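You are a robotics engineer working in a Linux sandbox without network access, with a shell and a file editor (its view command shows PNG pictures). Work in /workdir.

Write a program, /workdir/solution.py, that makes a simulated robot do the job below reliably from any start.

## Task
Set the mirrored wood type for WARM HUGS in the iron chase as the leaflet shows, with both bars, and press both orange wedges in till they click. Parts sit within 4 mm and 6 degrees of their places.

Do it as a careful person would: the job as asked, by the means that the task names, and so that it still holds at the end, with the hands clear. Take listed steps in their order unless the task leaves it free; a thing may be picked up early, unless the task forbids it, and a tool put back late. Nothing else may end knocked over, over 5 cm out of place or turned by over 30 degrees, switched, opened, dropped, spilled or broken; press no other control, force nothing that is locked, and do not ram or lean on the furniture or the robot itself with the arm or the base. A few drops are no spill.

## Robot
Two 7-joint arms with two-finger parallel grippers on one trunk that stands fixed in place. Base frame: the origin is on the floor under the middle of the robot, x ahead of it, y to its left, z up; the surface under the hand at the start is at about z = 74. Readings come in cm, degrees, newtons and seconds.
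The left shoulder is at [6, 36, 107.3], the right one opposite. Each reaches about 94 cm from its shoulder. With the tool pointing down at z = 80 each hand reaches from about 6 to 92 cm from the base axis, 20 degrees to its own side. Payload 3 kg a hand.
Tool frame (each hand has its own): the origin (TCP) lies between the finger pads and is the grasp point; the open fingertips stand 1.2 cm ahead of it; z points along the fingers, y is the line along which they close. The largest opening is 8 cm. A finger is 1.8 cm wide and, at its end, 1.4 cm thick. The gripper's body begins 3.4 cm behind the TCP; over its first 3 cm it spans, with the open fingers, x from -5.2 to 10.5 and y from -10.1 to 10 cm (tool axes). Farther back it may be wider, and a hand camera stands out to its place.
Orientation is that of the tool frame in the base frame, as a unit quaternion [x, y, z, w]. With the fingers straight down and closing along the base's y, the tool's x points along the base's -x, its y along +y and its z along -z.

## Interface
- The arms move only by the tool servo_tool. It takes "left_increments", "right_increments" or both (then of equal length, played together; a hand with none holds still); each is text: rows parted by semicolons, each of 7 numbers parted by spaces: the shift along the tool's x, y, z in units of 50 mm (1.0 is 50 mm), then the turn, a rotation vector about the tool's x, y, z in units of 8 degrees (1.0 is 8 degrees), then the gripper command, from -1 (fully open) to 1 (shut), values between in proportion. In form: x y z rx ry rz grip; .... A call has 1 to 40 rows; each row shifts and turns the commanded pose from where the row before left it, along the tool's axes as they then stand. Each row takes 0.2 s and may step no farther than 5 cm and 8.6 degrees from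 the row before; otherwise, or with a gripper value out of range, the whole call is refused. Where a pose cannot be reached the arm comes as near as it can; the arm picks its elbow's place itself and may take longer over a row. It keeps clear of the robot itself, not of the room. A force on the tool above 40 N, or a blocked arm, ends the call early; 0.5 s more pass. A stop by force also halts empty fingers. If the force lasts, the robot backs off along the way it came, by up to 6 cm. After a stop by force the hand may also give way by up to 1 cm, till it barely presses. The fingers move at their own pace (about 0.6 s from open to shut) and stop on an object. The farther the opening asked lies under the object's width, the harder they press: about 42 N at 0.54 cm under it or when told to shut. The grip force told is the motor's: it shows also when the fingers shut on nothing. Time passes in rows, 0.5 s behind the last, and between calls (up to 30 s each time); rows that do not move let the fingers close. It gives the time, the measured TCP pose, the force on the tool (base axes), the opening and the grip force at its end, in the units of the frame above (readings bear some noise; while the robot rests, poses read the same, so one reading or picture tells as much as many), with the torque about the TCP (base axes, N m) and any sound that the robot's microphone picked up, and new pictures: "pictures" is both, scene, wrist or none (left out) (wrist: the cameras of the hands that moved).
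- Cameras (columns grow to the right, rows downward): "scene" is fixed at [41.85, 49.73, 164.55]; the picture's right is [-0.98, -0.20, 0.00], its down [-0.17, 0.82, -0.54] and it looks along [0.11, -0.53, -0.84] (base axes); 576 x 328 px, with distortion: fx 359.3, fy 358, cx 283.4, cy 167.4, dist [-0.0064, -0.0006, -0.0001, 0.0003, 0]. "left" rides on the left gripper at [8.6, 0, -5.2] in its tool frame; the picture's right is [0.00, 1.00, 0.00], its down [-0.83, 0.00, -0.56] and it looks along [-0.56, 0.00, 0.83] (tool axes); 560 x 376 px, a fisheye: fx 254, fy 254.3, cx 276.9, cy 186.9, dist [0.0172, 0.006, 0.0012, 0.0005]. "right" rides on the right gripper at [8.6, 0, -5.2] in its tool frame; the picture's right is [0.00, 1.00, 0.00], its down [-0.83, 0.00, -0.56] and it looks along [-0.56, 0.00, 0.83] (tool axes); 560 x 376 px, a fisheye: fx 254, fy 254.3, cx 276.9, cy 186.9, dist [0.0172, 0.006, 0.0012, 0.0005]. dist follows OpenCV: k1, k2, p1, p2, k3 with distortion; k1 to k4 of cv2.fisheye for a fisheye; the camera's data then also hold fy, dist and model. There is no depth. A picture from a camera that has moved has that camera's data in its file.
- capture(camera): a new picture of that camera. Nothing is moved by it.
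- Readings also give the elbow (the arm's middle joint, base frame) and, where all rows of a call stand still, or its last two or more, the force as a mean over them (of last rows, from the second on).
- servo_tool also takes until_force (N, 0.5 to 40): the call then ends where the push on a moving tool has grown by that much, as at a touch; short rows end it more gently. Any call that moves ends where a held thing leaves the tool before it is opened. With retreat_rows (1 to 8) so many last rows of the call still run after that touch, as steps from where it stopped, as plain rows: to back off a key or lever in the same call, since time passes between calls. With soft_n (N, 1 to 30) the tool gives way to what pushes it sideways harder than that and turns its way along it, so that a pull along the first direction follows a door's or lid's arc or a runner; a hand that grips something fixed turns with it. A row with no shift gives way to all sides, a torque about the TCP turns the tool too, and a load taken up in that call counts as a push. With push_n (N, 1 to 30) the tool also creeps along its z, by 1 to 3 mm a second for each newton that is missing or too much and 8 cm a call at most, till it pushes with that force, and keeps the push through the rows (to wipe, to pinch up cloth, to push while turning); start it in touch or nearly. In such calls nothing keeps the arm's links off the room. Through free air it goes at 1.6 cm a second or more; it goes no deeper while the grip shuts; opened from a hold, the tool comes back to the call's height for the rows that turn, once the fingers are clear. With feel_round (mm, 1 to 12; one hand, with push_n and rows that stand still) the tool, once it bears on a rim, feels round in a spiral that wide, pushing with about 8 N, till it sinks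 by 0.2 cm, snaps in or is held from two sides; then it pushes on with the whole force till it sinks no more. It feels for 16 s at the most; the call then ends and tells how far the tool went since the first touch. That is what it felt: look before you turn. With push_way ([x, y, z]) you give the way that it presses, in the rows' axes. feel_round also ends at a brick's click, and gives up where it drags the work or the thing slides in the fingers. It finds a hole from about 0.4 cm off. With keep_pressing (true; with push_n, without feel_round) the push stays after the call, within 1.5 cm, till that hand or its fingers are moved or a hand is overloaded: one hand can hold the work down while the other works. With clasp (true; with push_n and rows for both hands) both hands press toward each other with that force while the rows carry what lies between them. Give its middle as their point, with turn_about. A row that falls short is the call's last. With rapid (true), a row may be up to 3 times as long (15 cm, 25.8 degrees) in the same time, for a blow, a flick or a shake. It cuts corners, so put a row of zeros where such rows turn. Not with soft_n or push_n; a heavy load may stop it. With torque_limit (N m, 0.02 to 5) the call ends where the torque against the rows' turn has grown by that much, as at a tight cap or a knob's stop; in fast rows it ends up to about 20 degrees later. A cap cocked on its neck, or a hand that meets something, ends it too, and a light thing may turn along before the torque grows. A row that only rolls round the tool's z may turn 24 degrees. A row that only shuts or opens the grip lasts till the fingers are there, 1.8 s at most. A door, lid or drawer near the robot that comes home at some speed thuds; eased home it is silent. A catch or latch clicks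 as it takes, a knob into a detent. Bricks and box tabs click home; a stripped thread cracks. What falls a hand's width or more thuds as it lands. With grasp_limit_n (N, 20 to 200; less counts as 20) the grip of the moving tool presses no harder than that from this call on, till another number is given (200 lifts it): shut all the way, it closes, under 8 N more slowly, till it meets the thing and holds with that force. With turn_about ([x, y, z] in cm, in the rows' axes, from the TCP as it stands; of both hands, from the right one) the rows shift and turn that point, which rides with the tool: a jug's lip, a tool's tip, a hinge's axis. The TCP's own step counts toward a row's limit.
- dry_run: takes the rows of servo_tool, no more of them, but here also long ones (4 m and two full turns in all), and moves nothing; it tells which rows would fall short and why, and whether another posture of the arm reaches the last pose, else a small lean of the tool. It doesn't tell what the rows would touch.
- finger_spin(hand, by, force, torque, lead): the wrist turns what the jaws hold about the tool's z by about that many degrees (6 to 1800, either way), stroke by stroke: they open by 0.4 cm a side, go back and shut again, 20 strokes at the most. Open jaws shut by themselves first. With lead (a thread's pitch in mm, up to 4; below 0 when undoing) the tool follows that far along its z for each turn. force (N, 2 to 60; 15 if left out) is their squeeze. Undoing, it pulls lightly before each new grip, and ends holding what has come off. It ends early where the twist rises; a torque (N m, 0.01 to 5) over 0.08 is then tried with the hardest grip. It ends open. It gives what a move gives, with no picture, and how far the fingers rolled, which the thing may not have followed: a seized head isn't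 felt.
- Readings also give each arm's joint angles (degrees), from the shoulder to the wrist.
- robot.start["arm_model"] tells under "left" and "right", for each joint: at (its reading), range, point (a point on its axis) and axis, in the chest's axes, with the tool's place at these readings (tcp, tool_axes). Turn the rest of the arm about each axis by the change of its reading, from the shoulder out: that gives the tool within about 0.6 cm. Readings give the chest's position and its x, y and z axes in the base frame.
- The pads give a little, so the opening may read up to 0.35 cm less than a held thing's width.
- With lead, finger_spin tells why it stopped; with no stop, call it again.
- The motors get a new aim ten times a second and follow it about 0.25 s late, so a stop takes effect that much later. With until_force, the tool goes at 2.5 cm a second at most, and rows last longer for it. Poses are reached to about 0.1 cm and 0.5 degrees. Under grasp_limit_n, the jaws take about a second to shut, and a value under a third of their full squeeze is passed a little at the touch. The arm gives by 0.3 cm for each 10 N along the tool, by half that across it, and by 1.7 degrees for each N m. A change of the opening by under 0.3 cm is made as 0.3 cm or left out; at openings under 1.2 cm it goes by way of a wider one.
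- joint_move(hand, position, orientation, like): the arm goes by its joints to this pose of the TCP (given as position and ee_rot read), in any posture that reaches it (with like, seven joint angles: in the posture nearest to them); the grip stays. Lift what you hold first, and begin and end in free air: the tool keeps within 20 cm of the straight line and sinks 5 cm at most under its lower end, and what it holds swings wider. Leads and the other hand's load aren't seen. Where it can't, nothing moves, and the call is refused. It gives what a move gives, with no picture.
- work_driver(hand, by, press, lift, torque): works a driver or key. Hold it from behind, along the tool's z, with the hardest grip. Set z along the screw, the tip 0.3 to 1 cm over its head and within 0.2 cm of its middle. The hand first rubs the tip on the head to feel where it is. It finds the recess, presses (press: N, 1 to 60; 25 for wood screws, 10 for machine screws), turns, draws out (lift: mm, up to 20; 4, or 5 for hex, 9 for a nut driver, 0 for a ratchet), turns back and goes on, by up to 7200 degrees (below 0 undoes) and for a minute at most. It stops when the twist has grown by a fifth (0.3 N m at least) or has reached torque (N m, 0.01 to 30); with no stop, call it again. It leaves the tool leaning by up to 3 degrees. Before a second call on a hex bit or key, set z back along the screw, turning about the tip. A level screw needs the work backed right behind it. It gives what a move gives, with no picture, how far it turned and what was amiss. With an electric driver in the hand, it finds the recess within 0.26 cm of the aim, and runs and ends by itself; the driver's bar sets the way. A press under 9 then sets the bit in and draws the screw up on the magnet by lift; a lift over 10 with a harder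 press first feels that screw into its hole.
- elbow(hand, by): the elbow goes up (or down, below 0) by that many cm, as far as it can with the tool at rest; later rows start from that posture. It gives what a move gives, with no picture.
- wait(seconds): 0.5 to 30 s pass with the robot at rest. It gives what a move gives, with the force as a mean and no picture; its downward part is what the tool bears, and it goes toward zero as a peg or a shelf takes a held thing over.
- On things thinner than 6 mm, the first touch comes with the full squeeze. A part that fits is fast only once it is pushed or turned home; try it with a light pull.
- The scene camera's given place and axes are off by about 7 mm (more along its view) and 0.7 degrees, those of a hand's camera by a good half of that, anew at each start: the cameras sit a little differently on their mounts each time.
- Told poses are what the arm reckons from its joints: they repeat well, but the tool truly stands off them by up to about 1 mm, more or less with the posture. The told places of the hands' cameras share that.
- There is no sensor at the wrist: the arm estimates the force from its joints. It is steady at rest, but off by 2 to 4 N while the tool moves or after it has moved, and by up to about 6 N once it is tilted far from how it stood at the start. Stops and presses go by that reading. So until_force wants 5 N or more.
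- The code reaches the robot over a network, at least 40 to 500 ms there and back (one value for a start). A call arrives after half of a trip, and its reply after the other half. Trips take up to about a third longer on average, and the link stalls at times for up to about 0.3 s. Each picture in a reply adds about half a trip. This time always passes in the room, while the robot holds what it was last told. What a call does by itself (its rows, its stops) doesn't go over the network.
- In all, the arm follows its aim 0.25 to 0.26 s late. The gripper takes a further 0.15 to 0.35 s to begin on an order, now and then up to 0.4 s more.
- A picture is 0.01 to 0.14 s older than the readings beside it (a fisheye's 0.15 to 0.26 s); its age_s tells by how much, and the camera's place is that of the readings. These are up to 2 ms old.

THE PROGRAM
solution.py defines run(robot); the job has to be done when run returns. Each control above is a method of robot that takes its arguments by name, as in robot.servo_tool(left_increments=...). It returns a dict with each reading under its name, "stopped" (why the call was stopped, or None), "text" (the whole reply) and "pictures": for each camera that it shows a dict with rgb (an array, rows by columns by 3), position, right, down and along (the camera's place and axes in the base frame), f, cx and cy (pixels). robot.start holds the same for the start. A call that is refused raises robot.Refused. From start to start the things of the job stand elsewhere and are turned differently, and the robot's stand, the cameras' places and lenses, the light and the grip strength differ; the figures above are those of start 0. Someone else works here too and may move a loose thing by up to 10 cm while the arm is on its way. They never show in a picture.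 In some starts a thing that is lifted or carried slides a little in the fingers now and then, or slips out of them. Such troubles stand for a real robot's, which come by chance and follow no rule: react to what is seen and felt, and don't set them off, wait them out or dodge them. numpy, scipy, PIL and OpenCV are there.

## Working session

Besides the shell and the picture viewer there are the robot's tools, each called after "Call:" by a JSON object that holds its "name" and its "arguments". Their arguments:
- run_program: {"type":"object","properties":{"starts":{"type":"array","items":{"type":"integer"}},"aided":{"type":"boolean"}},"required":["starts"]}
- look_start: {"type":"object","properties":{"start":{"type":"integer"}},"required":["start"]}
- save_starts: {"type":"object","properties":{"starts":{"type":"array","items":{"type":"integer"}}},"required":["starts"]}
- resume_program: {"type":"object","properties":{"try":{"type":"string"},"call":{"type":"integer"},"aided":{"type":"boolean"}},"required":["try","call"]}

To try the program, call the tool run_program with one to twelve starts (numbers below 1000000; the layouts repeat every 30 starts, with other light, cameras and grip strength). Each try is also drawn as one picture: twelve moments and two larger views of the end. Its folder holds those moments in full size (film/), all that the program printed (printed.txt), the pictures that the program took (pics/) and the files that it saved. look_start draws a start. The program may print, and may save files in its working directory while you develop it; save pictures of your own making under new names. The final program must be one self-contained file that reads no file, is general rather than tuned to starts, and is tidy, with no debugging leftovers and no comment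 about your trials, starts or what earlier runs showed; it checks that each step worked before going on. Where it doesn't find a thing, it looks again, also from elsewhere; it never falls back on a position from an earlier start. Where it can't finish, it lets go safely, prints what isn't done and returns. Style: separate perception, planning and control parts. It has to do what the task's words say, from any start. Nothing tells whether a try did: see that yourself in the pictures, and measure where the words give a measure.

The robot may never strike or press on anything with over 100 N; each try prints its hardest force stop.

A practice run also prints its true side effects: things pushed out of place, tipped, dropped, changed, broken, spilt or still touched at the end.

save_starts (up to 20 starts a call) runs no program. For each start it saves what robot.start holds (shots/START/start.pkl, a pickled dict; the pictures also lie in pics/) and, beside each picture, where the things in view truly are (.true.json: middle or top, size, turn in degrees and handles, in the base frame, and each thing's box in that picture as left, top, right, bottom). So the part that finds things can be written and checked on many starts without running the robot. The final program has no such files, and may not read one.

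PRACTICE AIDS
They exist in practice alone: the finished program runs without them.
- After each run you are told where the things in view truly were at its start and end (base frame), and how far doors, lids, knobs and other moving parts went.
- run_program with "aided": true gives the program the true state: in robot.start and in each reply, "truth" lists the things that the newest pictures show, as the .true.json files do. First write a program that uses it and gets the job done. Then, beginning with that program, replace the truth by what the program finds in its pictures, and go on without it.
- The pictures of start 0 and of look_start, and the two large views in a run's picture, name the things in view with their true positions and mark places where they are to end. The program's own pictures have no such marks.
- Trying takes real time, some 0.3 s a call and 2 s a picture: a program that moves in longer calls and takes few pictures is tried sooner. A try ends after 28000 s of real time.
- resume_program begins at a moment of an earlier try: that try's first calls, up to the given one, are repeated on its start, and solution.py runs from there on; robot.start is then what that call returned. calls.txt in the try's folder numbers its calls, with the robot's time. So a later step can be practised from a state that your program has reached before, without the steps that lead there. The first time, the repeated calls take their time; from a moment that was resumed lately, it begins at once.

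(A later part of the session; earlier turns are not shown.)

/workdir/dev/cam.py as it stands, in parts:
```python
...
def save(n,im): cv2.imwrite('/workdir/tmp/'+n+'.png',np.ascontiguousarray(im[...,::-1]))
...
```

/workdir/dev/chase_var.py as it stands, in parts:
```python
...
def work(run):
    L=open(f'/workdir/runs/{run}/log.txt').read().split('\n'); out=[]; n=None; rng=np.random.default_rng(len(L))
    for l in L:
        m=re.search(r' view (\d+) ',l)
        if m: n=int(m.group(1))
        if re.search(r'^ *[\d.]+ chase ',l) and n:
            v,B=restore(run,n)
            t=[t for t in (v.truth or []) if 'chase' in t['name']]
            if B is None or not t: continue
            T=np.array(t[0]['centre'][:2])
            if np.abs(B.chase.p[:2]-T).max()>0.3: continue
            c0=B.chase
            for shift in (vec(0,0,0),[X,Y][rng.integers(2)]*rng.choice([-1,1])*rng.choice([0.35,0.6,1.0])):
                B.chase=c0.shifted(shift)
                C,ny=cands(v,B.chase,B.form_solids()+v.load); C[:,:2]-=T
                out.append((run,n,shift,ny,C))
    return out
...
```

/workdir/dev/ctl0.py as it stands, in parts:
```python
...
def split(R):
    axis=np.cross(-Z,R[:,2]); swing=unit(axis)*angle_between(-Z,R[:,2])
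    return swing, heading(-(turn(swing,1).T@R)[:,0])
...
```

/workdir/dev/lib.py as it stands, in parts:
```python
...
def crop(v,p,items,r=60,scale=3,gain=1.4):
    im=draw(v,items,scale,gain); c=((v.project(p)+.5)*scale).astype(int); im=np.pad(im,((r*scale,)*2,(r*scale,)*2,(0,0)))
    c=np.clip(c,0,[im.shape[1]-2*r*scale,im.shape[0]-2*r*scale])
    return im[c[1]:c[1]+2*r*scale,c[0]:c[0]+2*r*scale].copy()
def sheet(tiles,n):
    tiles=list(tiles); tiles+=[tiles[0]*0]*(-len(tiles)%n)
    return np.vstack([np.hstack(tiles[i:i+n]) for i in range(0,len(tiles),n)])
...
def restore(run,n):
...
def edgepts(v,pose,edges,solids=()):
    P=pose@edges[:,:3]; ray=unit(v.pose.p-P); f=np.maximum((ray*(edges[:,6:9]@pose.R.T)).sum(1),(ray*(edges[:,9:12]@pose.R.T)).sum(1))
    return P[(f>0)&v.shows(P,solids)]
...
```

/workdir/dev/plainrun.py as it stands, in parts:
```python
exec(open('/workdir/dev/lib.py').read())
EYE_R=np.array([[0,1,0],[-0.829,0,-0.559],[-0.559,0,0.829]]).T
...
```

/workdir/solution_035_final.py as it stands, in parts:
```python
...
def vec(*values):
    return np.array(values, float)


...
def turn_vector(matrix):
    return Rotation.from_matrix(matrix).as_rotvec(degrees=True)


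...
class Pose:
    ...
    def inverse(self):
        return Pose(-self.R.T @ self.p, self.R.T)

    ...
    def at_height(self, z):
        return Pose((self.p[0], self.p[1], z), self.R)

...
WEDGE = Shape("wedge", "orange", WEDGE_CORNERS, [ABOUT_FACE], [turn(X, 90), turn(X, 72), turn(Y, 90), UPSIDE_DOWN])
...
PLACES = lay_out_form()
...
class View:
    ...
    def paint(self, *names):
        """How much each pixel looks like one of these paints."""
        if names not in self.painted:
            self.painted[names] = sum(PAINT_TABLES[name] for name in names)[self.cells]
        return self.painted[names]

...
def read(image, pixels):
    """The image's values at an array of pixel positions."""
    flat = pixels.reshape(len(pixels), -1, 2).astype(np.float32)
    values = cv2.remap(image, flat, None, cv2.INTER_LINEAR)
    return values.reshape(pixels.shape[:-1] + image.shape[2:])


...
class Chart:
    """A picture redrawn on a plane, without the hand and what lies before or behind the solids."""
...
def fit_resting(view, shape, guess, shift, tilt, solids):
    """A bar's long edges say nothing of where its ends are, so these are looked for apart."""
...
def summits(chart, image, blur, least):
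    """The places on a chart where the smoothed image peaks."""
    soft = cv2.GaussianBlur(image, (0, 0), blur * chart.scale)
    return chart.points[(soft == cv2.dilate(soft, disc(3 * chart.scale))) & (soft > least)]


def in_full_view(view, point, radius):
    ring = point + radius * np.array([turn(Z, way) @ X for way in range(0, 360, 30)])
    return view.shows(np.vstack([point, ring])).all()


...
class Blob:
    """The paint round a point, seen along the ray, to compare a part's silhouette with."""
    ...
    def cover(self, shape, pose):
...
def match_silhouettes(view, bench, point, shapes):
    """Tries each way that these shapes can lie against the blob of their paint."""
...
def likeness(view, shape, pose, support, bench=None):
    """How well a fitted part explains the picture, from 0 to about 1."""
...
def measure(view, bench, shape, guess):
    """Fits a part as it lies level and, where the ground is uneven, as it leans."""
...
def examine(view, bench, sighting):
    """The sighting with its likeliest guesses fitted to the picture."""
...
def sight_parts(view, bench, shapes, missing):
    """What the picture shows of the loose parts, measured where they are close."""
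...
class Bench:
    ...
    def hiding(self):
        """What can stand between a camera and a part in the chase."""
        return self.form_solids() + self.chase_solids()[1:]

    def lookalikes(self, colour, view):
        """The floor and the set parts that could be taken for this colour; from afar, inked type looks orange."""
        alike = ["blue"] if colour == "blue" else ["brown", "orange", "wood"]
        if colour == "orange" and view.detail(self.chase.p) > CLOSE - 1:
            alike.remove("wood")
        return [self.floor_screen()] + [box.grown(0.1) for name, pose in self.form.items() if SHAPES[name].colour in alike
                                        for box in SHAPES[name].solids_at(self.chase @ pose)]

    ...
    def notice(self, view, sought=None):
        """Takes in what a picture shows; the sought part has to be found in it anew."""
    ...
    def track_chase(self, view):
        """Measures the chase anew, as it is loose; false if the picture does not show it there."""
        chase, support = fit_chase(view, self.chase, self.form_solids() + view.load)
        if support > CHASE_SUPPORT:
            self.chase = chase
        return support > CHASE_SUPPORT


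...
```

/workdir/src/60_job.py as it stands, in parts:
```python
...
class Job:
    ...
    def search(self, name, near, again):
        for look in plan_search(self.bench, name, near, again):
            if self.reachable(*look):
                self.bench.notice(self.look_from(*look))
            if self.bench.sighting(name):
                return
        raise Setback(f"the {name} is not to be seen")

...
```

```bash
cd /workdir && L=runs/038_start4014/log.txt; n=$(grep -n "PICK left wedge.* set" $L | head -1 | cut -d: -f1); sed -n "$n,$((n+95))p" $L | cut -c1-170 | sed -E 's/ J [-0-9\/]+ E [-0-9\/]+//'
```

```text
 662.2 PICK left wedge left set [47.29 36.29 77.15] ([ 0.   -0.01  0.  ] 0.26) 0.00
 664.4    . l [47.29 36.29 79.35] [ 0.01  0.03 -0.02] 0.2 F [ 0.2  0.2 -2.1] w 5.40    
 666.3    . l [47.29 36.29 77.15] [ 0.06 -0.01  0.01] 0.2 F [-1.5  1.  -0.4] w 5.40 8   
 668.3    . l [47.29 36.29 77.15] [ 0.06 -0.01  0.01] 0.2 F [-1.6  1.  -0.4] w 3.51    
 669.6    . l [47.29 36.29 81.  ] [-0.01 -0.01  0.08] 0.2 F [ 1.6  0.3 -2.2] w 3.51    
 672.6    . l [45.57 12.43 81.  ] [0.11 0.06 0.05] 0.3 F [ 0.   2.5 -0.8] w 3.51    
 674.3    . l [45.65 12.47 81.04] [-0.01 -0.08  0.  ] 0.2 F [0.8 1.8 0.4] w 3.51    
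 674.3 view 76 left
 674.3 HOLD left wedge 0.68 [ 0.09 -0.02 -0.06] [ 0.04 -1.19 -0.03] vs truth [-0.06 -0.01  0.05] yaw -0.0 tilt 1/0
 674.3 chase [-0.   -0.19 -0.03] -0.51 0.84
 675.7    . l [45.7  12.26 79.48] [-0.01 -0.03  0.07] 0.2 F [ 0.2  1.  -1.3] w 3.51    
 677.4    . l [45.7  12.27 78.1 ] [ 0.03 -0.03  0.65] 0.1 F [ 0.   1.  -1.8] w 3.51 8 stopped in row 5 (left hand): the force on the tool changed by a
 678.5    . l [45.7  12.26 79.48] [ 0.01 -0.03  0.01] 0.1 F [-0.5  1.7 -1. ] w 3.51    
 679.4    . l [45.7  12.34 79.48] [ 0.06 -0.03 -0.  ] 0.1 F [-0.8  1.9 -1. ] w 3.51    
 681.3    . l [45.7  12.35 78.1 ] [ 0.01 -0.05  0.03] 0.1 F [-0.5  1.1 -1.4] w 3.51 8   
 682.2    . l [45.7  12.35 78.1 ] [ 0.01 -0.05  0.05] 0.1 F [-0.6  1.2 -1.4] w 3.51 6   
 683.8    . l [45.7  12.35 78.1 ] [ 0.01 -0.05  0.05] 0.1 F [-0.5  1.2 -1.4] w 3.99    
 685.4    . l [45.7  12.35 82.15] [-0.05 -0.05 -0.01] 0.1 F [-0.2  3.3 -3.1] w 3.99    
 686.8    . l [45.68 12.33 82.48] [-0.03 -0.03 -0.04] 0.1 F [ 0.6 -0.6 -4.5] w 8.01    
 687.7    . l [45.68 12.32 82.47] [-0.03 -0.02 -0.03] 0.1 F [ 0.6 -0.5 -4.5] w 8.01    
 687.7 view 77 left
 687.7 chase [0.06 0.12 0.  ] -0.43 0.86
 687.7 SET left wedge 0.73 [-0.34  0.02  0.51] [ 1.68 -1.62  0.5 ] vs truth [-0.2   0.    0.39] yaw 1.1 tilt 2/0
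 687.7 SETBACK left wedge the left wedge is not at its place yet
 689.0    . l [45.68 12.32 82.47] [-0.03 -0.02 -0.03] 0.1 F [ 0.6 -0.5 -4.5] w 8.01    
 689.9    . l [45.68 12.32 83.  ] [-0.03 -0.    0.01] 0.1 F [-0.3  2.4 -3.3] w 8.01    
 691.8    . l [45.88 12.3  83.15] [ 0.03 -0.01 -0.05] 0.1 F [-0.9  1.8 -1.5] w 8.01    
 692.7    . l [45.88 12.3  83.14] [ 0.02 -0.03 -0.03] 0.3 F [-1.   1.7 -1.5] w 8.01    
 692.7 view 78 left
 692.7 SIGHT left wedge 0.66 8.23 [ 34.48 -15.07  75.6 ] 120.00 0.00 vs truth [-0.42 -0.27  0.3 ] yaw 5.0 tilt 0/90 [0.66, 0.66, 0.65, 0.64, 0.64]
 694.0    . l [45.88 12.3  90.  ] [-0.02 -0.01  0.02] 0.2 F [-2.   0.8 -3.1] w 8.01    
 695.9    . l [ 40.  42. 100.] [-0.02  0.03 -0.05] 0.3 F [ 0.8  0.2 -3. ] w 8.01 UNWIND   
 700.6    . r [ 34.48 -15.07  82.1 ] [-0.17 -0.02 -0.03] 0.6 F [-1.4 -0.3  0.2] w 7.98    
 701.5    . r [ 34.33 -15.09  82.07] [-0.02 -0.02  0.02] 0.5 F [-1.5 -0.4  0.2] w 7.98    
 701.5 view 79 right
 701.5 SIGHT left wedge 0.89 15.65 [ 34.95 -14.74  75.31] -65.14 90.00 vs truth [0.05 0.06 0.01] yaw -0.1 tilt 90/90 [0.89, 0.62, 0.62, 0.58, 0.46]
 701.5 PICK left wedge right move [ 34.95 -14.74  76.31] ([ 0.01  0.   -0.  ] 24.86) 50.00
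 706.6    . r [ 34.95 -14.74  78.51] [-0.13 -0.04  0.01] 0.4 F [-0.5 -0.3  1. ] w 5.37    
 708.5    . r [ 34.95 -14.74  76.31] [ 0.02  0.04 -0.06] 0.5 F [0.5 0.8 0.1] w 5.37 8   
 709.8    . r [ 34.95 -14.74  76.31] [ 0.01  0.04 -0.08] 0.5 F [0.7 0.7 0.5] w 2.76    
 709.8 SETBACK left wedge the fingers missed the left wedge
 711.1    . r [ 34.95 -14.74  76.31] [ 0.01  0.04 -0.08] 0.5 F [0.5 0.8 0.5] w 3.36    
 712.8    . r [ 34.95 -14.74  83.  ] [-0.07 -0.01 -0.04] 0.5 F [ 0.  -0.3 -0.5] w 3.36    
 716.0    . r [ 34.95 -14.74  81.81] [-0.03  0.09  0.02] 0.8 F [0.2 1.6 0.5] w 7.98    
 716.9    . r [ 34.94 -14.71  81.81] [-0.03  0.04  0.01] 0.7 F [0.2 1.4 0.4] w 7.98    
 716.9 view 80 right
 716.9 SIGHT left wedge 0.63 10.46 [ 43.95 -16.43  75.3 ] 108.00 90.00 vs truth [-0.45 -0.03 -0.  ] yaw -4.0 tilt 90/90 [0.63, 0.62, 0.59, 0.59, 0.59]
 719.3    . r [ 43.95 -16.43  81.8 ] [0.05 0.09 0.02] 0.5 F [-0.4  0.6  1.6] w 7.98    
 720.2    . r [ 43.97 -16.4   81.81] [0.01 0.07 0.01] 0.6 F [-0.3  0.5  1.4] w 7.98    
 720.2 view 81 right
 720.2 SIGHT left wedge 0.86 15.34 [ 44.44 -16.37  75.31] -68.55 90.01 vs truth [0.04 0.03 0.01] yaw -0.6 tilt 90/90 [0.86, 0.66, 0.62, 0.58, 0.57]
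 720.2 PICK left wedge right move [ 44.44 -16.37  76.31] ([ 0.   -0.01  0.  ] 21.45) 50.00
 723.0    . r [ 44.44 -16.37  78.51] [0.01 0.05 0.02] 0.4 F [ 1.5 -0.6  1.6] w 5.37    
 725.0    . r [ 44.44 -16.37  76.31] [ 0.02  0.03 -0.02] 0.5 F [1.2 0.4 0.2] w 5.37 8   
 727.0    . r [ 44.44 -16.37  76.31] [ 0.02  0.03 -0.02] 0.5 F [1.2 0.5 0.2] w 3.51    
 728.5    . r [ 44.44 -16.37  81.  ] [-0.    0.03  0.02] 0.6 F [-0.6  0.8 -0.5] w 3.51    
 729.3    . r [ 44.44 -16.36  81.01] [-0.    0.02 -0.03] 0.5 F [-0.7  0.9 -0.6] w 3.51    
 729.3 view 82 right
 729.3 HOLD left wedge 0.90 [ 0.04  0.06 -0.05] [ 0.07 -0.34  0.08] vs truth [-0.03  0.07  0.05] yaw -0.6 tilt 90/90
 734.5    . r [ 43.68 -11.71  78.73] [-0.07  0.   -0.03] 0.2 F [ 0.6 -1.2  1. ] w 3.51    
 737.7    . r [ 43.68 -11.71  76.18] [-0.02  0.07  0.13] 0.4 F [-0.8 -0.5  1.1] w 3.51 6 stopped in row 11 (right hand): the force on the tool change
 739.3    . r [ 43.68 -11.71  76.31] [-0.02  0.07 -0.  ] 0.4 F [-0.7 -0.4  1. ] w 4.29    
 741.0    . r [ 43.68 -11.71  80.8 ] [-0.02  0.03  0.01] 0.4 F [-0.1 -0.9 -1.1] w 4.29    
 746.7    . r [ 43.75 -11.75  81.8 ] [-0.12  0.06 -0.09] 0.3 F [-0.6  0.6  0.3] w 8.01    
 747.6    . r [ 43.71 -11.73  81.77] [-0.06  0.05 -0.03] 0.4 F [-0.6  0.5  0.2] w 8.01    
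 747.6 view 83 right
 747.6 SIGHT left wedge 0.90 15.45 [ 43.61 -11.6   75.31] 90.24 90.00 vs truth [0.01 0.1  0.01] yaw 0.2 tilt 90/90 [0.9, 0.63, 0.62, 0.62, 0.62]
 747.6 PICK left wedge right tip [ 44.53 -11.6   76.23] ([-0.21 50.    0.  ] 0.24) 0.00
 751.1    . r [ 44.53 -11.6   78.43] [-0.05  0.11  0.02] 0.6 F [ 1.  -0.4 -0.5] w 5.40    
 753.0    . r [ 44.53 -11.6   76.23] [-0.   -0.02  0.03] 0.6 F [0.8 0.2 0.2] w 5.40 8   
 755.1    . r [ 44.53 -11.6   76.23] [-0.   -0.01  0.04] 0.6 F [0.8 0.  0.2] w 3.51    
 756.6    . r [ 44.53 -11.6   81.  ] [0.08 0.04 0.02] 0.5 F [ 1.2  0.8 -1.7] w 3.51    
 757.4    . r [ 44.56 -11.59  81.01] [0.01 0.02 0.01] 0.5 F [ 1.3  0.8 -1.5] w 3.51    
 757.4 view 84 right
 757.4 HOLD left wedge 0.89 [ 0.1  -0.03 -0.07] [ 0.29  0.01 -0.23] vs truth [-0.06  0.11  0.08] yaw 0.5 tilt 90/90
 761.0    . r [43.01 -5.75 79.15] [-0.14 -0.04 -0.01] 0.6 F [-0.2  0.   1.1] w 3.51    
 764.0    . r [43.01 -5.75 76.6 ] [ 0.   -0.04  0.03] 0.5 F [-1.3  0.1  0.9] w 3.51 6   
 765.6    . r [43.01 -5.75 76.6 ] [ 0.   -0.04  0.03] 0.5 F [-1.3  0.3  1.1] w 4.29    
 767.3    . r [43.01 -5.75 81.1 ] [-0.11 -0.03  0.08] 0.6 F [-0.2  0.9 -0.6] w 4.29    
 768.6    . r [42.97 -5.76 90.  ] [ 0.04  0.02 -0.02] 0.6 F [-0.3  1.3 -0.9] w 4.29    
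 773.4    . r [ 40. -42. 100.] [ 0.01  0.01 -0.02] 0.2 F [ 0.4  1.8 -0.7] w 4.29 UNWIND   
 776.9    . l [43.75 -5.75 82.1 ] [-0.25  0.01 -0.15] 0.5 F [0.4 2.5 1.1] w 8.01    
 777.8    . l [43.52 -5.74 81.96] [ 0.09 -0.01 -0.02] 0.5 F [ 2.3  2.3 -1.4] w 8.01    
 777.8 view 85 left
 777.8 SIGHT left wedge 0.69 14.90 [43.83 -5.8  75.6 ] -88.93 0.01 vs truth [0.03 0.   0.  ] yaw 1.1 tilt 0/0 [0.69, 0.69, 0.55, 0.55, 0.55]
 781.9    . l [43.83 -5.8  82.1 ] [ 0.04 -0.   -0.03] 0.1 F [ 2.2  0.8 -2. ] w 8.01    
 782.8    . l [43.85 -5.8  82.09] [0.05 0.03 0.  ] 0.1 F [ 2.   0.8 -1.6] w 8.01    
 782.8 view 86 left
 782.8 TWO left wedge 0.76 [43.79 -5.8  75.68] vs truth [-0.01 -0.    0.08] yaw 0.5 tilt 2/0
 782.8 PICK left wedge left set [43.39 -5.79 77.22] ([-0.49 -1.88  0.  ] 0.53) 1.16
 788.2    . l [43.39 -5.79 79.42] [ 0.06 -0.05  0.03] 0.3 F [-1.2  2.2 -1.4] w 5.40    
 790.1    . l [43.39 -5.79 77.22] [ 0.04  0.03 -0.07] 0.3 F [-0.2  1.1 -0.3] w 5.40 8   
 791.9    . l [43.39 -5.79 77.22] [ 0.03  0.04 -0.07] 0.3 F [-0.3  0.9 -0.2] w 3.51    
 793.2    . l [43.39 -5.79 81.  ] [ 0.03  0.08 -0.02] 0.3 F [-1.9  0.7 -3.3] w 3.51    
 795.5    . l [45.59 12.42 81.  ] [0.06 0.06 0.02] 0.1 F [-0.9  1.6 -3.7] w 3.51    
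 796.4    . l [45.63 12.46 81.01] [0.05 0.   0.03] 0.0 F [-1.   2.2 -3.3] w 3.51    
```

```bash
cd /workdir && grep -B3 "SET left wedge" runs/038_start4009/log.txt | grep view; grep -B3 "SET left wedge" runs/038_start4015/log.txt | grep view;  grep -B3 "SET right wedge" runs/038_start4016/log.txt | grep view; grep -E "SET (foot|reglet|fir|H|snow)" runs/038_start4014/log.txt | cut -c1-130 | head -12; cat > tmp/t3.py <<'EOF'
exec(open('/workdir/dev/lib.py').read())
import re
def vn(run,pat):
    L=open(f'runs/{run}/log.txt').read().split('\n'); n=None
    for l in L:
        m=re.search(r' view (\d+)',l)
        if m: n=int(m[1])
        if pat in l: return n
tiles=[]
for run,n,name in (('038_start4014',77,'left wedge'),('038_start4014',78,'left wedge'),('038_start4009',vn('038_start4009','SET left wedge'),'left wedge'),('038_start4015',vn('038_start4015','SET left wedge'),'left wedge')):
    v,B=restore(run,n)
    B.track_chase(v)
    place=B.chase@PLACES[name]
    pose,sup=fit_resting(v,WEDGE,place,(0.6,0.6,0.02),(0.1,0.1,8),B.hiding())
    print(run,n,'level',sup,likeness(v,WEDGE,pose,sup,B),(B.chase.inverse()@pose).p-PLACES[name].p, Blob(v,pose.p,'orange',B).cover(WEDGE,pose))
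    s,p2=measure(v,B,WEDGE,place)
    tiles+=[crop(v,place.p,[],r=60,scale=3),crop(v,place.p,[(edgepts(v,pose,WEDGE.edges,B.hiding()),(0,255,0)),(edgepts(v,p2,WEDGE.edges,B.hiding()),(0,0,255))],r=60,scale=3)]
    if n==78:
        chart=Chart(v,B.table.pose.at_height(B.height+2),B.table.size[:2]/2,3,B.lookalikes('orange',v))
        print([(p,in_full_view(v,p,2),match_silhouettes(v,B,p,[WEDGE]).score) for p in summits(chart,chart(v.paint('orange')),0.8,0.05)], cv2.GaussianBlur(chart(v.paint('orange')),(0,0),2.4).max())
save('a',sheet(tiles,4))
EOF
python tmp/t3.py
```

```text
 844.2 view 82 left
1024.4 view 95 left
 754.8 view 88 right
 354.5 SET reglet 0.67 [-0.03 -0.09  0.08] [ 1.72 -0.5   0.75] vs truth [ 0.03 -0.14  0.15] yaw 1.1 tilt 2/0
 384.9 SET snowflake 0.94 [-0.07 -0.06 -0.  ] [ 0.04 -0.08 -0.31] vs truth [-0.06 -0.05 -0.05] yaw 0.1 tilt 0/0
 529.9 SET H 0.85 [-0.07 -0.01 -0.  ] [-0.04 -0.12 -0.57] vs truth [ 0.05 -0.01 -0.08] yaw 0.1 tilt 0/0
 562.6 SET fir 0.93 [-0.19 -0.12  0.01] [-0.1  -0.14 -1.59] vs truth [-0.02  0.1  -0.04] yaw -0.2 tilt 0/0
 613.4 SET foot stick 0.82 [ 0.01 -0.02 -0.  ] [-0.13 -0.12 -0.27] vs truth [0.01 0.06 0.03] yaw 0.3 tilt 0/0
 620.9 SET snowflake 0.90 [-0.01  0.05 -0.02] [-0.13 -0.14 -0.36] vs truth [-0.03  0.02 -0.06] yaw 0.3 tilt 0/0
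 620.9 SET H 0.88 [-0.04 -0.01  0.01] [-0.12 -0.14 -0.43] vs truth [-0.02  0.01 -0.06] yaw 0.2 tilt 0/0
 620.9 SET fir 0.95 [-0.01 -0.13  0.01] [-0.12 -0.14 -0.22] vs truth [-0.01 -0.06 -0.06] yaw 0.4 tilt 0/0
 889.5 SET snowflake 0.88 [-0.03  0.05 -0.  ] [-0.02 -0.07 -0.34] vs truth [-0.02  0.08 -0.07] yaw -0.6 tilt 0/0
 889.5 SET H 0.89 [-0.04 -0.03 -0.  ] [-0.01 -0.06 -0.4 ] vs truth [ 0.02 -0.04 -0.07] yaw -0.7 tilt 0/0
 889.5 SET fir 0.95 [-0.03 -0.16 -0.  ] [-0.01 -0.07 -0.05] vs truth [ 0.01 -0.12 -0.07] yaw -0.3 tilt 0/0
 997.7 SET snowflake 0.89 [-0.03  0.05 -0.  ] [-0.01 -0.08 -0.28] vs truth [-0.03  0.08 -0.08] yaw -0.6 tilt 0/0
038_start4014 77 level 0.59670535839513 0.6757574844543193 [-0.01  0.07  0.  ] 0.8602124452590942
038_start4014 78 level 0.6471414438124653 0.7241781562432954 [-0.02 -0.03  0.  ] 0.9039304852485657
[(array([ 35.12, -11.75,  76.  ]), np.False_, np.float64(0.4028915464878082)), (array([45.46, 12.25, 76.  ]), np.True_, np.float64(0.8908877968788147)), (array([76.79, 11.58, 76.  ]), np.False_, np.float64(0.4913724958896637))] 0.42714703
038_start4009 82 level 0.271544759274444 0.43304397797648575 [-0.05 -0.07  0.  ] 0.80987548828125
038_start4015 95 level 0.6499888819142569 0.7162957375426164 [ 0.01 -0.13  0.  ] 0.8710117340087891
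```

View /workdir/tmp/a.png

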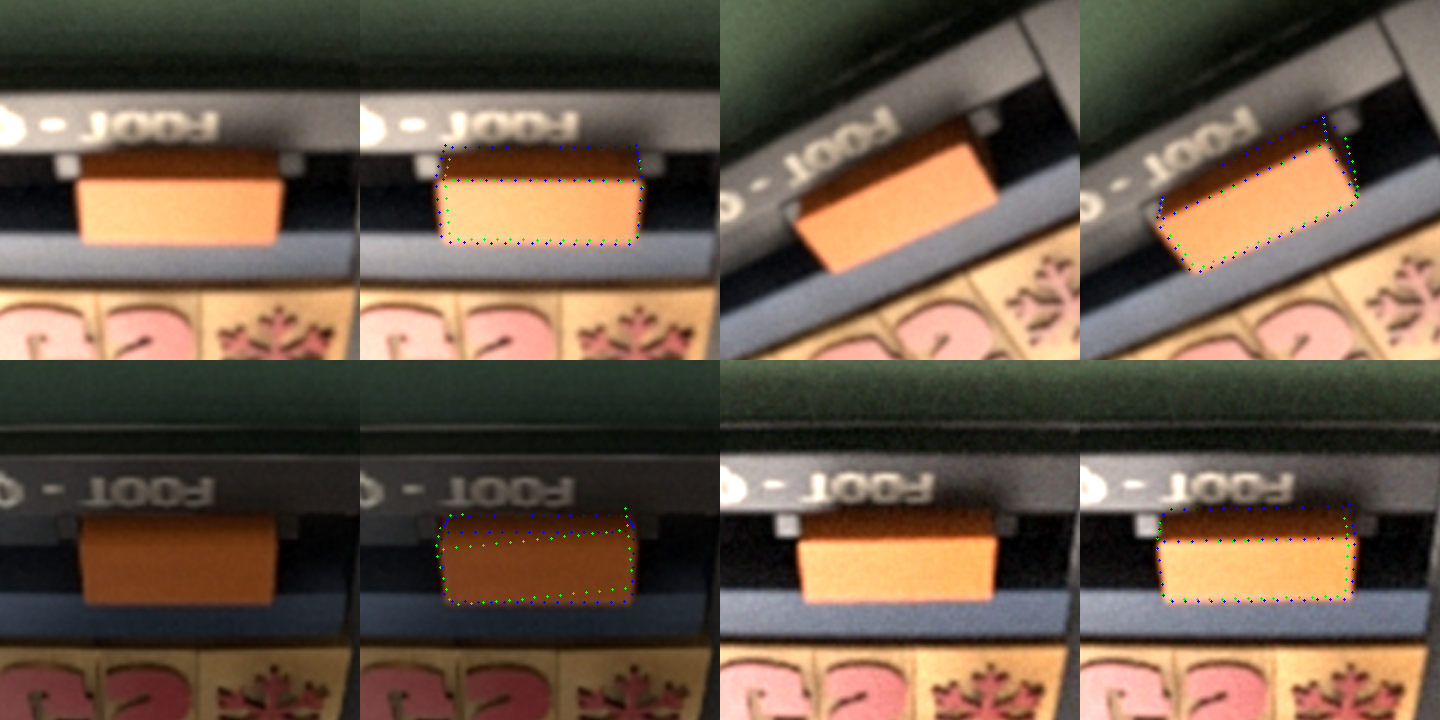

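```bash
cd /workdir && cat > tmp/t4.py <<'EOF'
exec(open('/workdir/dev/lib.py').read())
v,B=restore('038_start4014',78)
show=lambda S:[(s.name,s.shape.kind,s.pose.p,round(float(s.score),2),round(float(s.detail),1)) for s in S]
print(show(B.sightings), list(B.form))
print(show(sight_parts(v,B,[WEDGE],[])))
s=match_silhouettes(v,B,vec(45.46,12.25,76),[WEDGE]); print([(round(float(a),2),p.p,turn_vector(p.R)) for a,p in s.guesses[WEDGE]])
e=examine(v,B,s); print([(round(float(a),2),p.p,turn_vector(p.R)) for a,p in e.guesses[WEDGE]])
B.notice(v,'left wedge'); print(show(B.sightings))
EOF
python tmp/t4.py; grep -E "SIGHT (left|right) wedge|TWO" runs/038_start4014/log.txt | cut -c1-150 | head -20
```

```text
[('right wedge', 'wedge', array([ 34.48, -15.07,  75.6 ]), 0.66, 8.2), (None, 'block', array([ 33.03, -10.62,  75.65]), 0.74, 5.7), ('left wedge', 'wedge', array([45.88, 12.3 , 76.65]), 0.9, 0.0)] ['reglet', 'foot stick', 'heart', 'M', 'R', 'A', 'W', 'snowflake', 'S', 'G', 'U', 'H', 'fir']
[]
[(0.89, array([46.22, 12.18, 75.97]), array([133.77, 120.44,   0.  ])), (0.89, array([46.22, 12.18, 75.97]), array([ 120.44, -133.77,   -0.  ])), (0.87, array([46.4 , 12.07, 75.67]), array([ 72.01, -64.84, -64.84])), (0.87, array([46.4 , 12.07, 75.66]), array([ 57.99, -52.21, -71.87])), (0.83, array([46.4 , 12.07, 75.66]), array([53.54, 59.46, 81.84])), (0.82, array([46.4 , 12.07, 75.67]), array([66.34, 73.68, 73.68])), (0.82, array([46.22, 12.18, 75.97]), array([ 0.,  0., 84.])), (0.82, array([46.22, 12.18, 75.97]), array([ -0.,  -0., -96.])), (0.54, array([45.73, 12.47, 76.77]), array([ 64.84,  72.01, -64.84])), (0.51, array([45.73, 12.47, 76.77]), array([-73.68,  66.34,  73.68]))]
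[(0.81, array([45.95, 12.31, 76.05]), array([-5.38, -2.47, 87.72])), (0.81, array([45.95, 12.31, 76.05]), array([  2.5 ,  -5.44, -92.13])), (0.58, array([46.52, 12.25, 75.67]), array([ 68.72, -70.16, -70.16])), (0.58, array([46.15, 12.25, 75.66]), array([56.18, 55.31, 76.13])), (0.58, array([46.09, 12.26, 75.66]), array([ 55.41, -56.56, -77.84])), (0.56, array([46.38, 12.24, 75.96]), array([128.27, 126.28,  -0.  ])), (0.56, array([46.38, 12.24, 75.96]), array([ 126.28, -128.27,    0.  ])), (0.5, array([46.68, 12.22, 75.67]), array([69.73, 68.59, 68.59])), (0.23, array([45.9 , 12.5 , 76.77]), array([ 65.4 ,  71.68, -65.4 ])), (0.22, array([45.71, 12.43, 76.77]), array([-74.33,  65.89,  74.32]))]
[('left wedge', 'wedge', array([ 34.48, -15.07,  75.6 ]), 0.66, 8.2), (None, 'block', array([ 33.03, -10.62,  75.65]), 0.74, 5.7)]
 571.2 TWO foot stick 0.98 [ 41.24 -27.33  75.43] vs truth [0.04 0.07 0.03] yaw 0.2 tilt 0/0
 625.7 SIGHT left wedge 0.92 15.30 [47.88 43.12 75.38] 63.88 88.00 vs truth [-0.02  0.02  0.08] yaw -0.1 tilt 88/90 [0.92, 0.9, 0.83, 0.83, 0.79]
 631.3 TWO left wedge 0.92 [47.89 43.13 75.37] vs truth [-0.01  0.03  0.07] yaw 0.1 tilt 88/90
 662.2 SIGHT left wedge 0.81 15.32 [47.64 36.29 75.6 ] 90.26 0.01 vs truth [ 0.04 -0.01  0.  ] yaw 0.3 tilt 0/0 [0.81, 0.81, 0.63, 0.63, 0.63]
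 692.7 SIGHT left wedge 0.66 8.23 [ 34.48 -15.07  75.6 ] 120.00 0.00 vs truth [-0.42 -0.27  0.3 ] yaw 5.0 tilt 0/90 [0.66, 0.66, 0.65, 0.64, 0.64]
 701.5 SIGHT left wedge 0.89 15.65 [ 34.95 -14.74  75.31] -65.14 90.00 vs truth [0.05 0.06 0.01] yaw -0.1 tilt 90/90 [0.89, 0.62, 0.62, 0.58, 0.46]
 716.9 SIGHT left wedge 0.63 10.46 [ 43.95 -16.43  75.3 ] 108.00 90.00 vs truth [-0.45 -0.03 -0.  ] yaw -4.0 tilt 90/90 [0.63, 0.62, 0.59, 0.59, 0.59]
 720.2 SIGHT left wedge 0.86 15.34 [ 44.44 -16.37  75.31] -68.55 90.01 vs truth [0.04 0.03 0.01] yaw -0.6 tilt 90/90 [0.86, 0.66, 0.62, 0.58, 0.57]
 747.6 SIGHT left wedge 0.90 15.45 [ 43.61 -11.6   75.31] 90.24 90.00 vs truth [0.01 0.1  0.01] yaw 0.2 tilt 90/90 [0.9, 0.63, 0.62, 0.62, 0.62]
 777.8 SIGHT left wedge 0.69 14.90 [43.83 -5.8  75.6 ] -88.93 0.01 vs truth [0.03 0.   0.  ] yaw 1.1 tilt 0/0 [0.69, 0.69, 0.55, 0.55, 0.55]
 782.8 TWO left wedge 0.76 [43.79 -5.8  75.68] vs truth [-0.01 -0.    0.08] yaw 0.5 tilt 2/0
 895.2 SIGHT left wedge 0.73 15.32 [39.69  8.27 75.6 ] -89.37 0.00 vs truth [-0.01 -0.03  0.  ] yaw 0.6 tilt 0/0 [0.73, 0.73, 0.61, 0.61, 0.58]
1003.5 SIGHT left wedge 0.78 15.21 [39.79  8.29 75.6 ] -90.25 0.00 vs truth [-0.01 -0.01  0.  ] yaw -0.3 tilt 0/0 [0.78, 0.78, 0.65, 0.65, 0.59]
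1113.8 SIGHT left wedge 0.83 15.29 [39.72  8.31 75.6 ] -89.31 0.01 vs truth [0.02 0.01 0.  ] yaw 0.7 tilt 0/0 [0.83, 0.83, 0.63, 0.63, 0.52]
1222.9 SIGHT left wedge 0.80 15.24 [39.78  8.29 75.6 ] -90.11 0.00 vs truth [-0.02 -0.01  0.  ] yaw -0.1 tilt 0/0 [0.8, 0.8, 0.64, 0.64, 0.62]
1330.2 SIGHT left wedge 0.73 15.15 [39.81  8.24 75.6 ] -89.18 0.00 vs truth [ 0.01 -0.06  0.  ] yaw 0.8 tilt 0/0 [0.73, 0.73, 0.61, 0.6, 0.57]
1439.1 SIGHT left wedge 0.78 15.13 [39.86  8.29 75.6 ] 89.79 0.01 vs truth [ 0.06 -0.01  0.  ] yaw -0.2 tilt 0/0 [0.78, 0.78, 0.64, 0.64, 0.59]
1549.2 SIGHT left wedge 0.83 15.33 [39.81  8.27 75.6 ] 91.06 0.00 vs truth [ 0.01 -0.03  0.  ] yaw 1.1 tilt 0/0 [0.83, 0.83, 0.61, 0.61, 0.51]
1627.4 SIGHT left wedge 0.81 14.64 [40.42  8.23 75.6 ] -89.29 0.00 vs truth [0.02 0.03 0.  ] yaw 0.7 tilt 0/0 [0.81, 0.81, 0.65, 0.61, 0.6]
```

```bash
cd /workdir && L=runs/038_start4015/log.txt; grep -E " (SIGHT|HOLD|SET|PICK|TWO) S " $L | cut -c1-190; grep -B6 "SIGHT S " $L | grep view; n=$(grep -n "SETBACK reglet" $L | head -1 | cut -d: -f1); sed -n "$((n-16)),$((n+6))p" $L | cut -c1-190 | sed -E 's/ J [-0-9\/]+ E [-0-9\/]+//'; grep '"S"' src/21_glyphs.py -A4 | cut -c1-200
```

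```text
 581.4 SIGHT S 0.88 15.45 [ 65.3  -17.63  75.56] -94.73 0.01 vs truth [ 0.    0.07 -0.14] yaw 179.3 tilt 0/0 [0.88, 0.88]
 581.4 PICK S right set [ 65.3  -17.63  77.16] ([-0.   -0.01  0.  ] 85.27) 1.34
 595.5 HOLD S 0.88 [-0.01  0.04 -0.05] [0.2  0.99 0.  ] vs truth [-0.1   0.03 -0.09] yaw 179.6 tilt 1/0
 609.5 SET S 0.94 [-0.06 -0.02 -0.02] [-0.14 -0.18  0.38] vs truth [-0.09  0.02 -0.17] yaw 179.3 tilt 0/0
 841.2 SET S 0.86 [-0.02 -0.01 -0.02] [-0.18 -0.25  1.46] vs truth [-0.03  0.06 -0.15] yaw -178.4 tilt 0/0
1128.4 SET S 0.86 [-0.02 -0.01 -0.01] [-0.1  -0.21  1.73] vs truth [-0.03  0.06 -0.15] yaw -178.1 tilt 0/0
1200.8 SET S 0.86 [-0.01 -0.01 -0.01] [-0.09 -0.25  1.22] vs truth [-0.11  0.05 -0.15] yaw -178.6 tilt 0/0
 581.4 view 62 right
 364.5 chase [0.01 0.05 0.03] -0.18 0.83
 364.5 SET W 0.93 [-0.16 -0.14  0.02] [-0.16 -0.06 -0.09] vs truth [-0.    0.02 -0.16] yaw -0.3 tilt 0/0
 366.5    . r [60.75 -2.72 89.92] [-0.02 -0.1   0.01] 0.5 F [1.5 0.5 0.2] w 7.99    
 369.3    . r [ 40. -42. 100.] [ 0.   -0.04  0.02] 0.3 F [1.6 1.4 0.1] w 7.99 UNWIND   
 372.7    . l [35.95 22.62 84.27] [-0.08 -0.02 -0.08] 0.6 F [ 0.2 -0.3 -2.6] w 7.99    
 373.8    . l [35.89 22.6  84.21] [-0.01  0.03  0.  ] 0.5 F [ 0.3 -0.2 -2.6] w 7.99    
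 373.8 view 46 left
 373.8 SIGHT reglet 0.68 13.17 [36.13 22.32 74.51] 83.90 90.00 vs truth [-0.17 -0.08 -0.09] yaw -0.1 tilt 90/90 [0.68, 0.43]
 378.5    . l [36.13 22.32 84.01] [ 0.05  0.1  -0.11] 0.3 F [-0.5 -0.1 -2.2] w 7.99    
 379.6    . l [36.15 22.36 83.96] [ 0.02  0.05 -0.02] 0.4 F [-0.9  0.  -2.1] w 7.99    
 379.6 view 47 left
 379.6 TWO reglet 0.63 [36.19 22.42 74.54] vs truth [-0.11  0.02 -0.06] yaw 0.2 tilt 90/90
 379.6 PICK reglet left move [35.96 22.44 75.41] ([ -1.47 -14.93   0.  ] -95.77) 80.00
 385.4    . l [35.96 22.44 77.61] [ 0.01  0.01 -0.  ] 0.2 F [-2.7 -0.2 -2.5] w 4.11    
 387.5    . l [35.96 22.44 75.41] [-0.06  0.07 -0.01] 0.3 F [-2.5 -0.7 -1.5] w 4.11 8   
 388.8    . l [35.96 22.44 75.41] [-0.42  0.13 -0.09] 0.7 F [-0.9 -0.7 -1.3] w 2.48  stopped in row 1 (left hand): the force on the tool passed its limit at 40 N (the rea
 388.8 SETBACK reglet stopped in row 1 (left hand): the force on the tool passed its limit at 40 N (the readings are from after the stop); the commanded pose is now the measured one
 390.1    . l [35.54 22.57 75.32] [ 0.05 -0.03 -0.01] 0.2 F [-2.  -0.6 -1.8] w 3.15    
 392.2    . l [35.54 22.57 82.92] [ 0.02  0.03 -0.03] 0.3 F [-1.2  0.4 -2.9] w 3.15    
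 396.3    . l [36.19 22.42 84.04] [-0.06  0.06  0.12] 0.5 F [-0.9 -0.4 -2.8] w 7.99    
 397.4    . l [36.17 22.44 84.09] [-0.02  0.03  0.06] 0.6 F [-1.  -0.4 -2.8] w 7.99    
 397.4 view 48 left
 397.4 SIGHT reglet none
    "S": (
        "-70,132 -82,119 -82,72 -78,60 -65,55 -33,56 -12,71 -5,70 0,60 -11,47 -26,42 -66,15 "
        "-82,-10 -90,-41 -90,-67 -86,-92 -77,-114 -55,-139 -26,-150 23,-152 78,-138 84,-133 "
        "87,-121 87,-73 82,-60 64,-56 35,-57 27,-61 22,-70 12,-77 3,-75 -1,-69 4,-55 61,-21 79,5 "
        "87,32 89,62 85,91 78,111 58,134 20,147 -36,145"),
```

```bash
cd /workdir && grep -h " SIGHT S " runs/0{1[5-9],2,3}*/log.txt 2>/dev/null | grep "vs truth" | sed -E 's/.*SIGHT S ([0-9.]+) ([0-9.]+).*yaw ([-0-9.]+) tilt ([0-9\/]+) (.*)/\1 \2 yaw \3 \5/' | awk '{printf "%s | ", $0; if (NR%3==0) print ""}' | head -50; ls dev
```

```text
0.95 16.03 yaw -0.7 [0.95, 0.92] | 0.93 15.86 yaw 0.2 [0.93, 0.9] | 1.01 15.58 yaw 0.3 [1.01, 0.97] | 
0.90 13.81 yaw 0.6 [0.9, 0.88] | 1.01 14.51 yaw -0.5 [1.01, 0.98] | 0.97 14.18 yaw 0.2 [0.97, 0.91] | 
1.02 16.00 yaw -0.9 [1.02, 0.96] | 1.01 16.04 yaw -0.8 [1.01, 0.98] | 1.01 15.79 yaw -0.2 [1.01, 0.97] | 
1.00 15.46 yaw 0.2 [1.0, 0.95] | 1.01 15.32 yaw -0.3 [1.01, 0.99] | 0.98 15.26 yaw -0.5 [0.98, 0.95] | 
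0.93 13.96 yaw 0.3 [0.93, 0.88] | 0.96 15.22 yaw -2.0 [0.96, 0.93] | 1.00 15.92 yaw -0.1 [1.0, 0.97] | 
0.89 15.80 yaw -0.6 [0.89, 0.87] | 0.96 16.41 yaw -0.0 [0.96, 0.92] | 0.90 14.98 yaw -0.4 [0.9, 0.86] | 
0.93 15.61 yaw -0.7 [0.93, 0.92] | 1.02 16.28 yaw 0.4 [1.02, 0.99] | 1.00 16.92 yaw -0.8 [1.0, 0.96] | 
1.00 17.06 yaw -0.7 [1.0, 0.97] | 1.04 15.66 yaw -0.4 [1.04, 0.99] | 1.00 15.18 yaw -0.5 [1.0, 0.97] | 
0.91 15.71 yaw -0.5 [0.91, 0.88] | 1.02 15.44 yaw -0.7 [1.02, 0.97] | 1.03 15.33 yaw -0.8 [1.03, 0.98] | 
0.93 15.23 yaw 0.0 [0.93, 0.9] | 1.02 14.40 yaw 0.3 [1.02, 0.97] | 1.02 15.77 yaw -1.3 [1.02, 0.99] | 
1.01 15.14 yaw -0.3 [1.01, 0.96] | 1.00 15.63 yaw -1.2 [1.0, 0.96] | 0.97 15.87 yaw -0.1 [0.97, 0.94] | 
0.91 9.04 yaw -1.0 [0.91, 0.9] | 0.94 15.69 yaw -0.8 [0.94, 0.9] | 0.99 15.72 yaw -0.8 [0.99, 0.96] | 
0.97 15.53 yaw -0.2 [0.97, 0.94] | 1.03 15.32 yaw -0.5 [1.03, 0.99] | 0.98 15.18 yaw -0.1 [0.98, 0.95] | 
1.03 15.32 yaw -0.3 [1.03, 0.99] | 1.03 15.93 yaw -0.9 [1.03, 0.99] | 0.90 15.69 yaw -0.3 [0.9, 0.87] | 
0.96 15.90 yaw -0.7 [0.96, 0.95] | 0.89 14.79 yaw -0.0 [0.89, 0.85] | 1.02 14.93 yaw -0.1 [1.02, 0.99] | 
1.02 15.24 yaw 0.0 [1.02, 0.99] | 0.97 15.41 yaw -0.4 [0.97, 0.96] | 1.02 15.98 yaw -0.5 [1.02, 0.99] | 
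0.99 16.27 yaw -0.9 [0.99, 0.97] | 0.87 15.62 yaw -0.5 [0.87, 0.84] | 0.69 15.42 yaw -0.3 [0.69, 0.69, 0.69, 0.69, 0.54] | 
0.91 15.70 yaw -178.6 [0.91, 0.91, 0.58, 0.58, 0.52] | 1.01 15.58 yaw 0.4 [1.01, 0.96] | 0.97 15.92 yaw -1.3 [0.97, 0.93] | 
0.96 15.80 yaw -0.5 [0.96, 0.91] | 1.02 15.96 yaw 0.1 [1.02, 0.96] | 1.03 15.72 yaw -0.6 [1.03, 1.0] | 
0.97 16.61 yaw -1.3 [0.97, 0.94] | 1.02 15.91 yaw -0.6 [1.02, 0.98] | 0.95 15.49 yaw -0.4 [0.95, 0.93] | 
1.03 15.33 yaw 0.1 [1.03, 0.99] | 1.03 15.22 yaw -0.6 [1.03, 0.98] | 1.03 15.36 yaw -1.1 [1.03, 0.98] | 
1.02 15.17 yaw -0.3 [1.02, 0.99] | 0.98 15.49 yaw -0.3 [0.98, 0.94] | 0.99 19.06 yaw -0.5 [0.99, 0.96] | 
1.03 16.16 yaw 0.1 [1.03, 0.99] | 0.99 15.72 yaw -0.8 [0.99, 0.95] | 1.00 17.42 yaw 0.1 [1.0, 0.96] | 
0.96 15.04 yaw -0.6 [0.96, 0.94] | 0.90 15.11 yaw -0.7 [0.9, 0.86] | 1.01 15.79 yaw 0.1 [1.01, 0.97] | 
1.02 14.11 yaw 0.1 [1.02, 0.99] | 0.93 14.28 yaw 0.1 [0.93, 0.9] | 1.03 15.90 yaw 0.3 [1.03, 0.99] | 
0.96 15.65 yaw 0.2 [0.96, 0.95] | 1.03 15.49 yaw -0.2 [1.03, 0.99] | 1.01 15.45 yaw -0.2 [1.01, 0.98] | 
1.00 15.86 yaw -0.4 [1.0, 0.95] | 1.01 15.14 yaw -1.1 [1.01, 0.98] | 0.89 8.90 yaw -2.0 [0.89, 0.87] | 
1.03 15.67 yaw -0.2 [1.03, 0.99] | 1.03 17.63 yaw 0.5 [1.03, 0.98] | 1.03 15.43 yaw -0.6 [1.03, 1.0] | 
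1.04 15.79 yaw -1.2 [1.04, 0.98] | 1.01 15.99 yaw -0.8 [1.01, 0.98] | 1.02 15.55 yaw -0.4 [1.02, 0.97] | 
0.93 15.86 yaw -0.6 [0.93, 0.93] | 0.95 16.06 yaw -0.1 [0.95, 0.92] | 0.97 16.03 yaw -0.0 [0.97, 0.95] | 
0.98 15.66 yaw 0.2 [0.98, 0.96] | 0.93 14.47 yaw -0.5 [0.93, 0.88] | 1.02 15.13 yaw -0.3 [1.02, 0.99] | 
0.99 15.62 yaw 0.9 [0.99, 0.94] | 0.92 14.48 yaw -0.6 [0.92, 0.87] | 1.02 15.13 yaw -0.4 [1.02, 0.98] | 
0.99 15.57 yaw -0.5 [0.99, 0.94] | 1.01 14.64 yaw -0.6 [1.01, 0.98] | 0.96 14.59 yaw 0.3 [0.96, 0.91] | 
1.03 16.96 yaw -0.3 [1.03, 1.0] | 1.00 14.97 yaw -0.4 [1.0, 0.97] | 0.96 14.84 yaw -0.7 [0.96, 0.93] | 
1.00 15.31 yaw -1.4 [1.0, 0.97] | 1.02 17.03 yaw -1.1 [1.02, 0.98] | 1.00 14.98 yaw -0.4 [1.0, 0.99] | 
0.96 15.42 yaw -0.5 [0.96, 0.94] | 1.00 15.09 yaw 0.3 [1.0, 0.97] | 0.98 15.42 yaw -0.6 [0.98, 0.96] | 
0.88 15.45 yaw 179.3 [0.88, 0.88] | 1.01 15.64 yaw -1.1 [1.01, 0.97] | base.py
build.py
cam.py
casts.py
chase_axes.py
chase_var.py
collect.py
ctl0.py
e1.py
ed.py
ends.py
fitlab.py
lg.sh
lib.py
lint.py
mkglyphs.py
plainrun.py
strip.py
sum.py
t_a.py
t_avg.py
t_bar.py
t_bar2.py
t_board.py
t_cal.py
t_cal2.py
t_chase.py
t_colour.py
t_drag.py
t_false.py
t_fix.py
t_glyph.py
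t_h1.py
t_h2.py
t_h3.py
t_h4.py
t_h5.py
t_hold.py
t_lost.py
t_near.py
t_paint.py
t_part.py
t_plan.py
t_poly.py
t_reg.py
t_s102.py
t_s99.py
t_s99b.py
t_s99c.py
t_show.py
t_sight.py
t_sym.py
t_sym2.py
t_sym3.py
t_sym4.py
t_sym5.py
t_tri.py
t_two.py
t_w.py
t_wv.py
t_x.py
```

```bash
cd /workdir && cat dev/t_h3.py dev/t_h5.py | head -90; ls -la tmp/*.pkl | grep -v mount_ | head -20; du -sh runs; ls runs | awk -F_ '{print $1}' | sort -u | tr '\n' ' '; nproc; free -g | head -2
```

```text
exec(open('/workdir/dev/lib.py').read())
R=pickle.load(open('tmp/h.pkl','rb'))
ix=lambda c:int(round(80+c*40))
def prof(im,w=0.12): return im[ix(-w):ix(w)+1].mean(0)
def spot(p,c,w=0.04): return p[ix(c-w):ix(c+w)+1].mean()
def stats(r):
    out={}
    red=r['rgb'][...,0]; 
    for nm,im in (('ink',r['ink']),('red',red),('lum',r['rgb'].mean(-1))):
        p=prof(im,0.04 if nm=='ink' else 0.1); full=spot(p,0,0.1); hole=(spot(p,0.55,0.1)+spot(p,-0.55,0.1))/2
        out[nm]=(spot(p,0.3)-spot(p,-0.3))/(full-hole+1e-6)
        out[nm+'_c']=(full-hole)/full
    # stem-relative
    for nm,im in (('inkS',r['ink']),('redS',red)):
        stem=(im[ix(-0.7):ix(-0.45)].mean(0)+im[ix(0.45):ix(0.7)].mean(0))/2
        p=1-prof(im,0.15)/stem
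        a,b=p[ix(0.1):ix(0.5)+1].mean(),p[ix(-0.5):ix(-0.1)+1].mean()
        out[nm]=(b-a)/(abs(a+b)+1e-6)*2
        a,b=p[ix(0.1):ix(1.05)+1].mean(),p[ix(-1.05):ix(-0.1)+1].mean()
        out[nm+'area']=(b-a)/(abs(a+b)+1e-6)*2
    return out
for kind in ('SIGHT','HOLD','SET'):
    G=[r for r in R if r['j'][3]=='H' and r['j'][2]==kind and r['sc']>0.7 and r['open'][ix(-.5):ix(.5),ix(-1):ix(1)].all()]
    S=[stats(r) for r in G]; print(kind,len(G))
    for k in S[0]:
        a=np.array([s[k] for s in S]); print('  %-9s mean %.3f sd %.3f z %.1f wrong %d'%(k,a.mean(),a.std(),a.mean()/a.std(),(a<0).sum()),np.sort(a)[:5])
    if kind=='SIGHT':
        for r,s in zip(G,S):
            if s['ink']<0.12 or s['red']<0.1: print('     ',r['j'],r['eye'],round(r['sc'],2),{k:round(float(v),2) for k,v in s.items()})
exec(open('/workdir/dev/lib.py').read())
import re
L=open('runs/025_start100/log.txt').read().split('\n'); n=0
for l in L:
    w=l.split()
    if len(w)>2 and w[1]=='view': n=int(w[2])
    if len(w)>3 and w[1]=='SIGHT' and w[2]=='H': break
ref,B=restore('025_start100',n)
v=plain('024_start100','396',ref.camera,8,ref); print(v.ink.dtype)
B.notice(v,sought='H'); p=B.sighting('H').guesses[SHAPES['H']][0][1]; print('heading',heading(p.R[:,0]),'true -124')
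for tw in SHAPES['H'].twins: print([read(im,v.project(grid_on(p@Pose(R=tw)@Pose((0,y,1.25)),0.04,50))).mean() for im,y in ((v.redness,-0.3),(v.ink,-0.3),(v.redness,0))])
-rw-r--r-- 1 agent agent    221096 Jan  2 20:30 tmp/chase_axes.pkl
-rw-r--r-- 1 agent agent   1554210 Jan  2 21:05 tmp/chase_var.pkl
-rw-r--r-- 1 agent agent 330722446 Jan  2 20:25 tmp/h.pkl
-rw-r--r-- 1 agent agent       278 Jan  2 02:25 tmp/m3l.pkl
-rw-r--r-- 1 agent agent      6111 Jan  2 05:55 tmp/reg.pkl
-rw-r--r-- 1 agent agent     10378 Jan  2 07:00 tmp/sym.pkl
7.5G	runs
003 004 005 006 007 008 009 010 011 012 013 014 015 016 017 018 019 020 021 022 023 024 025 026 027 034 035 036 037 038 2
               total        used        free      shared  buff/cache   available
Mem:               3           0           3           0           0           3
```

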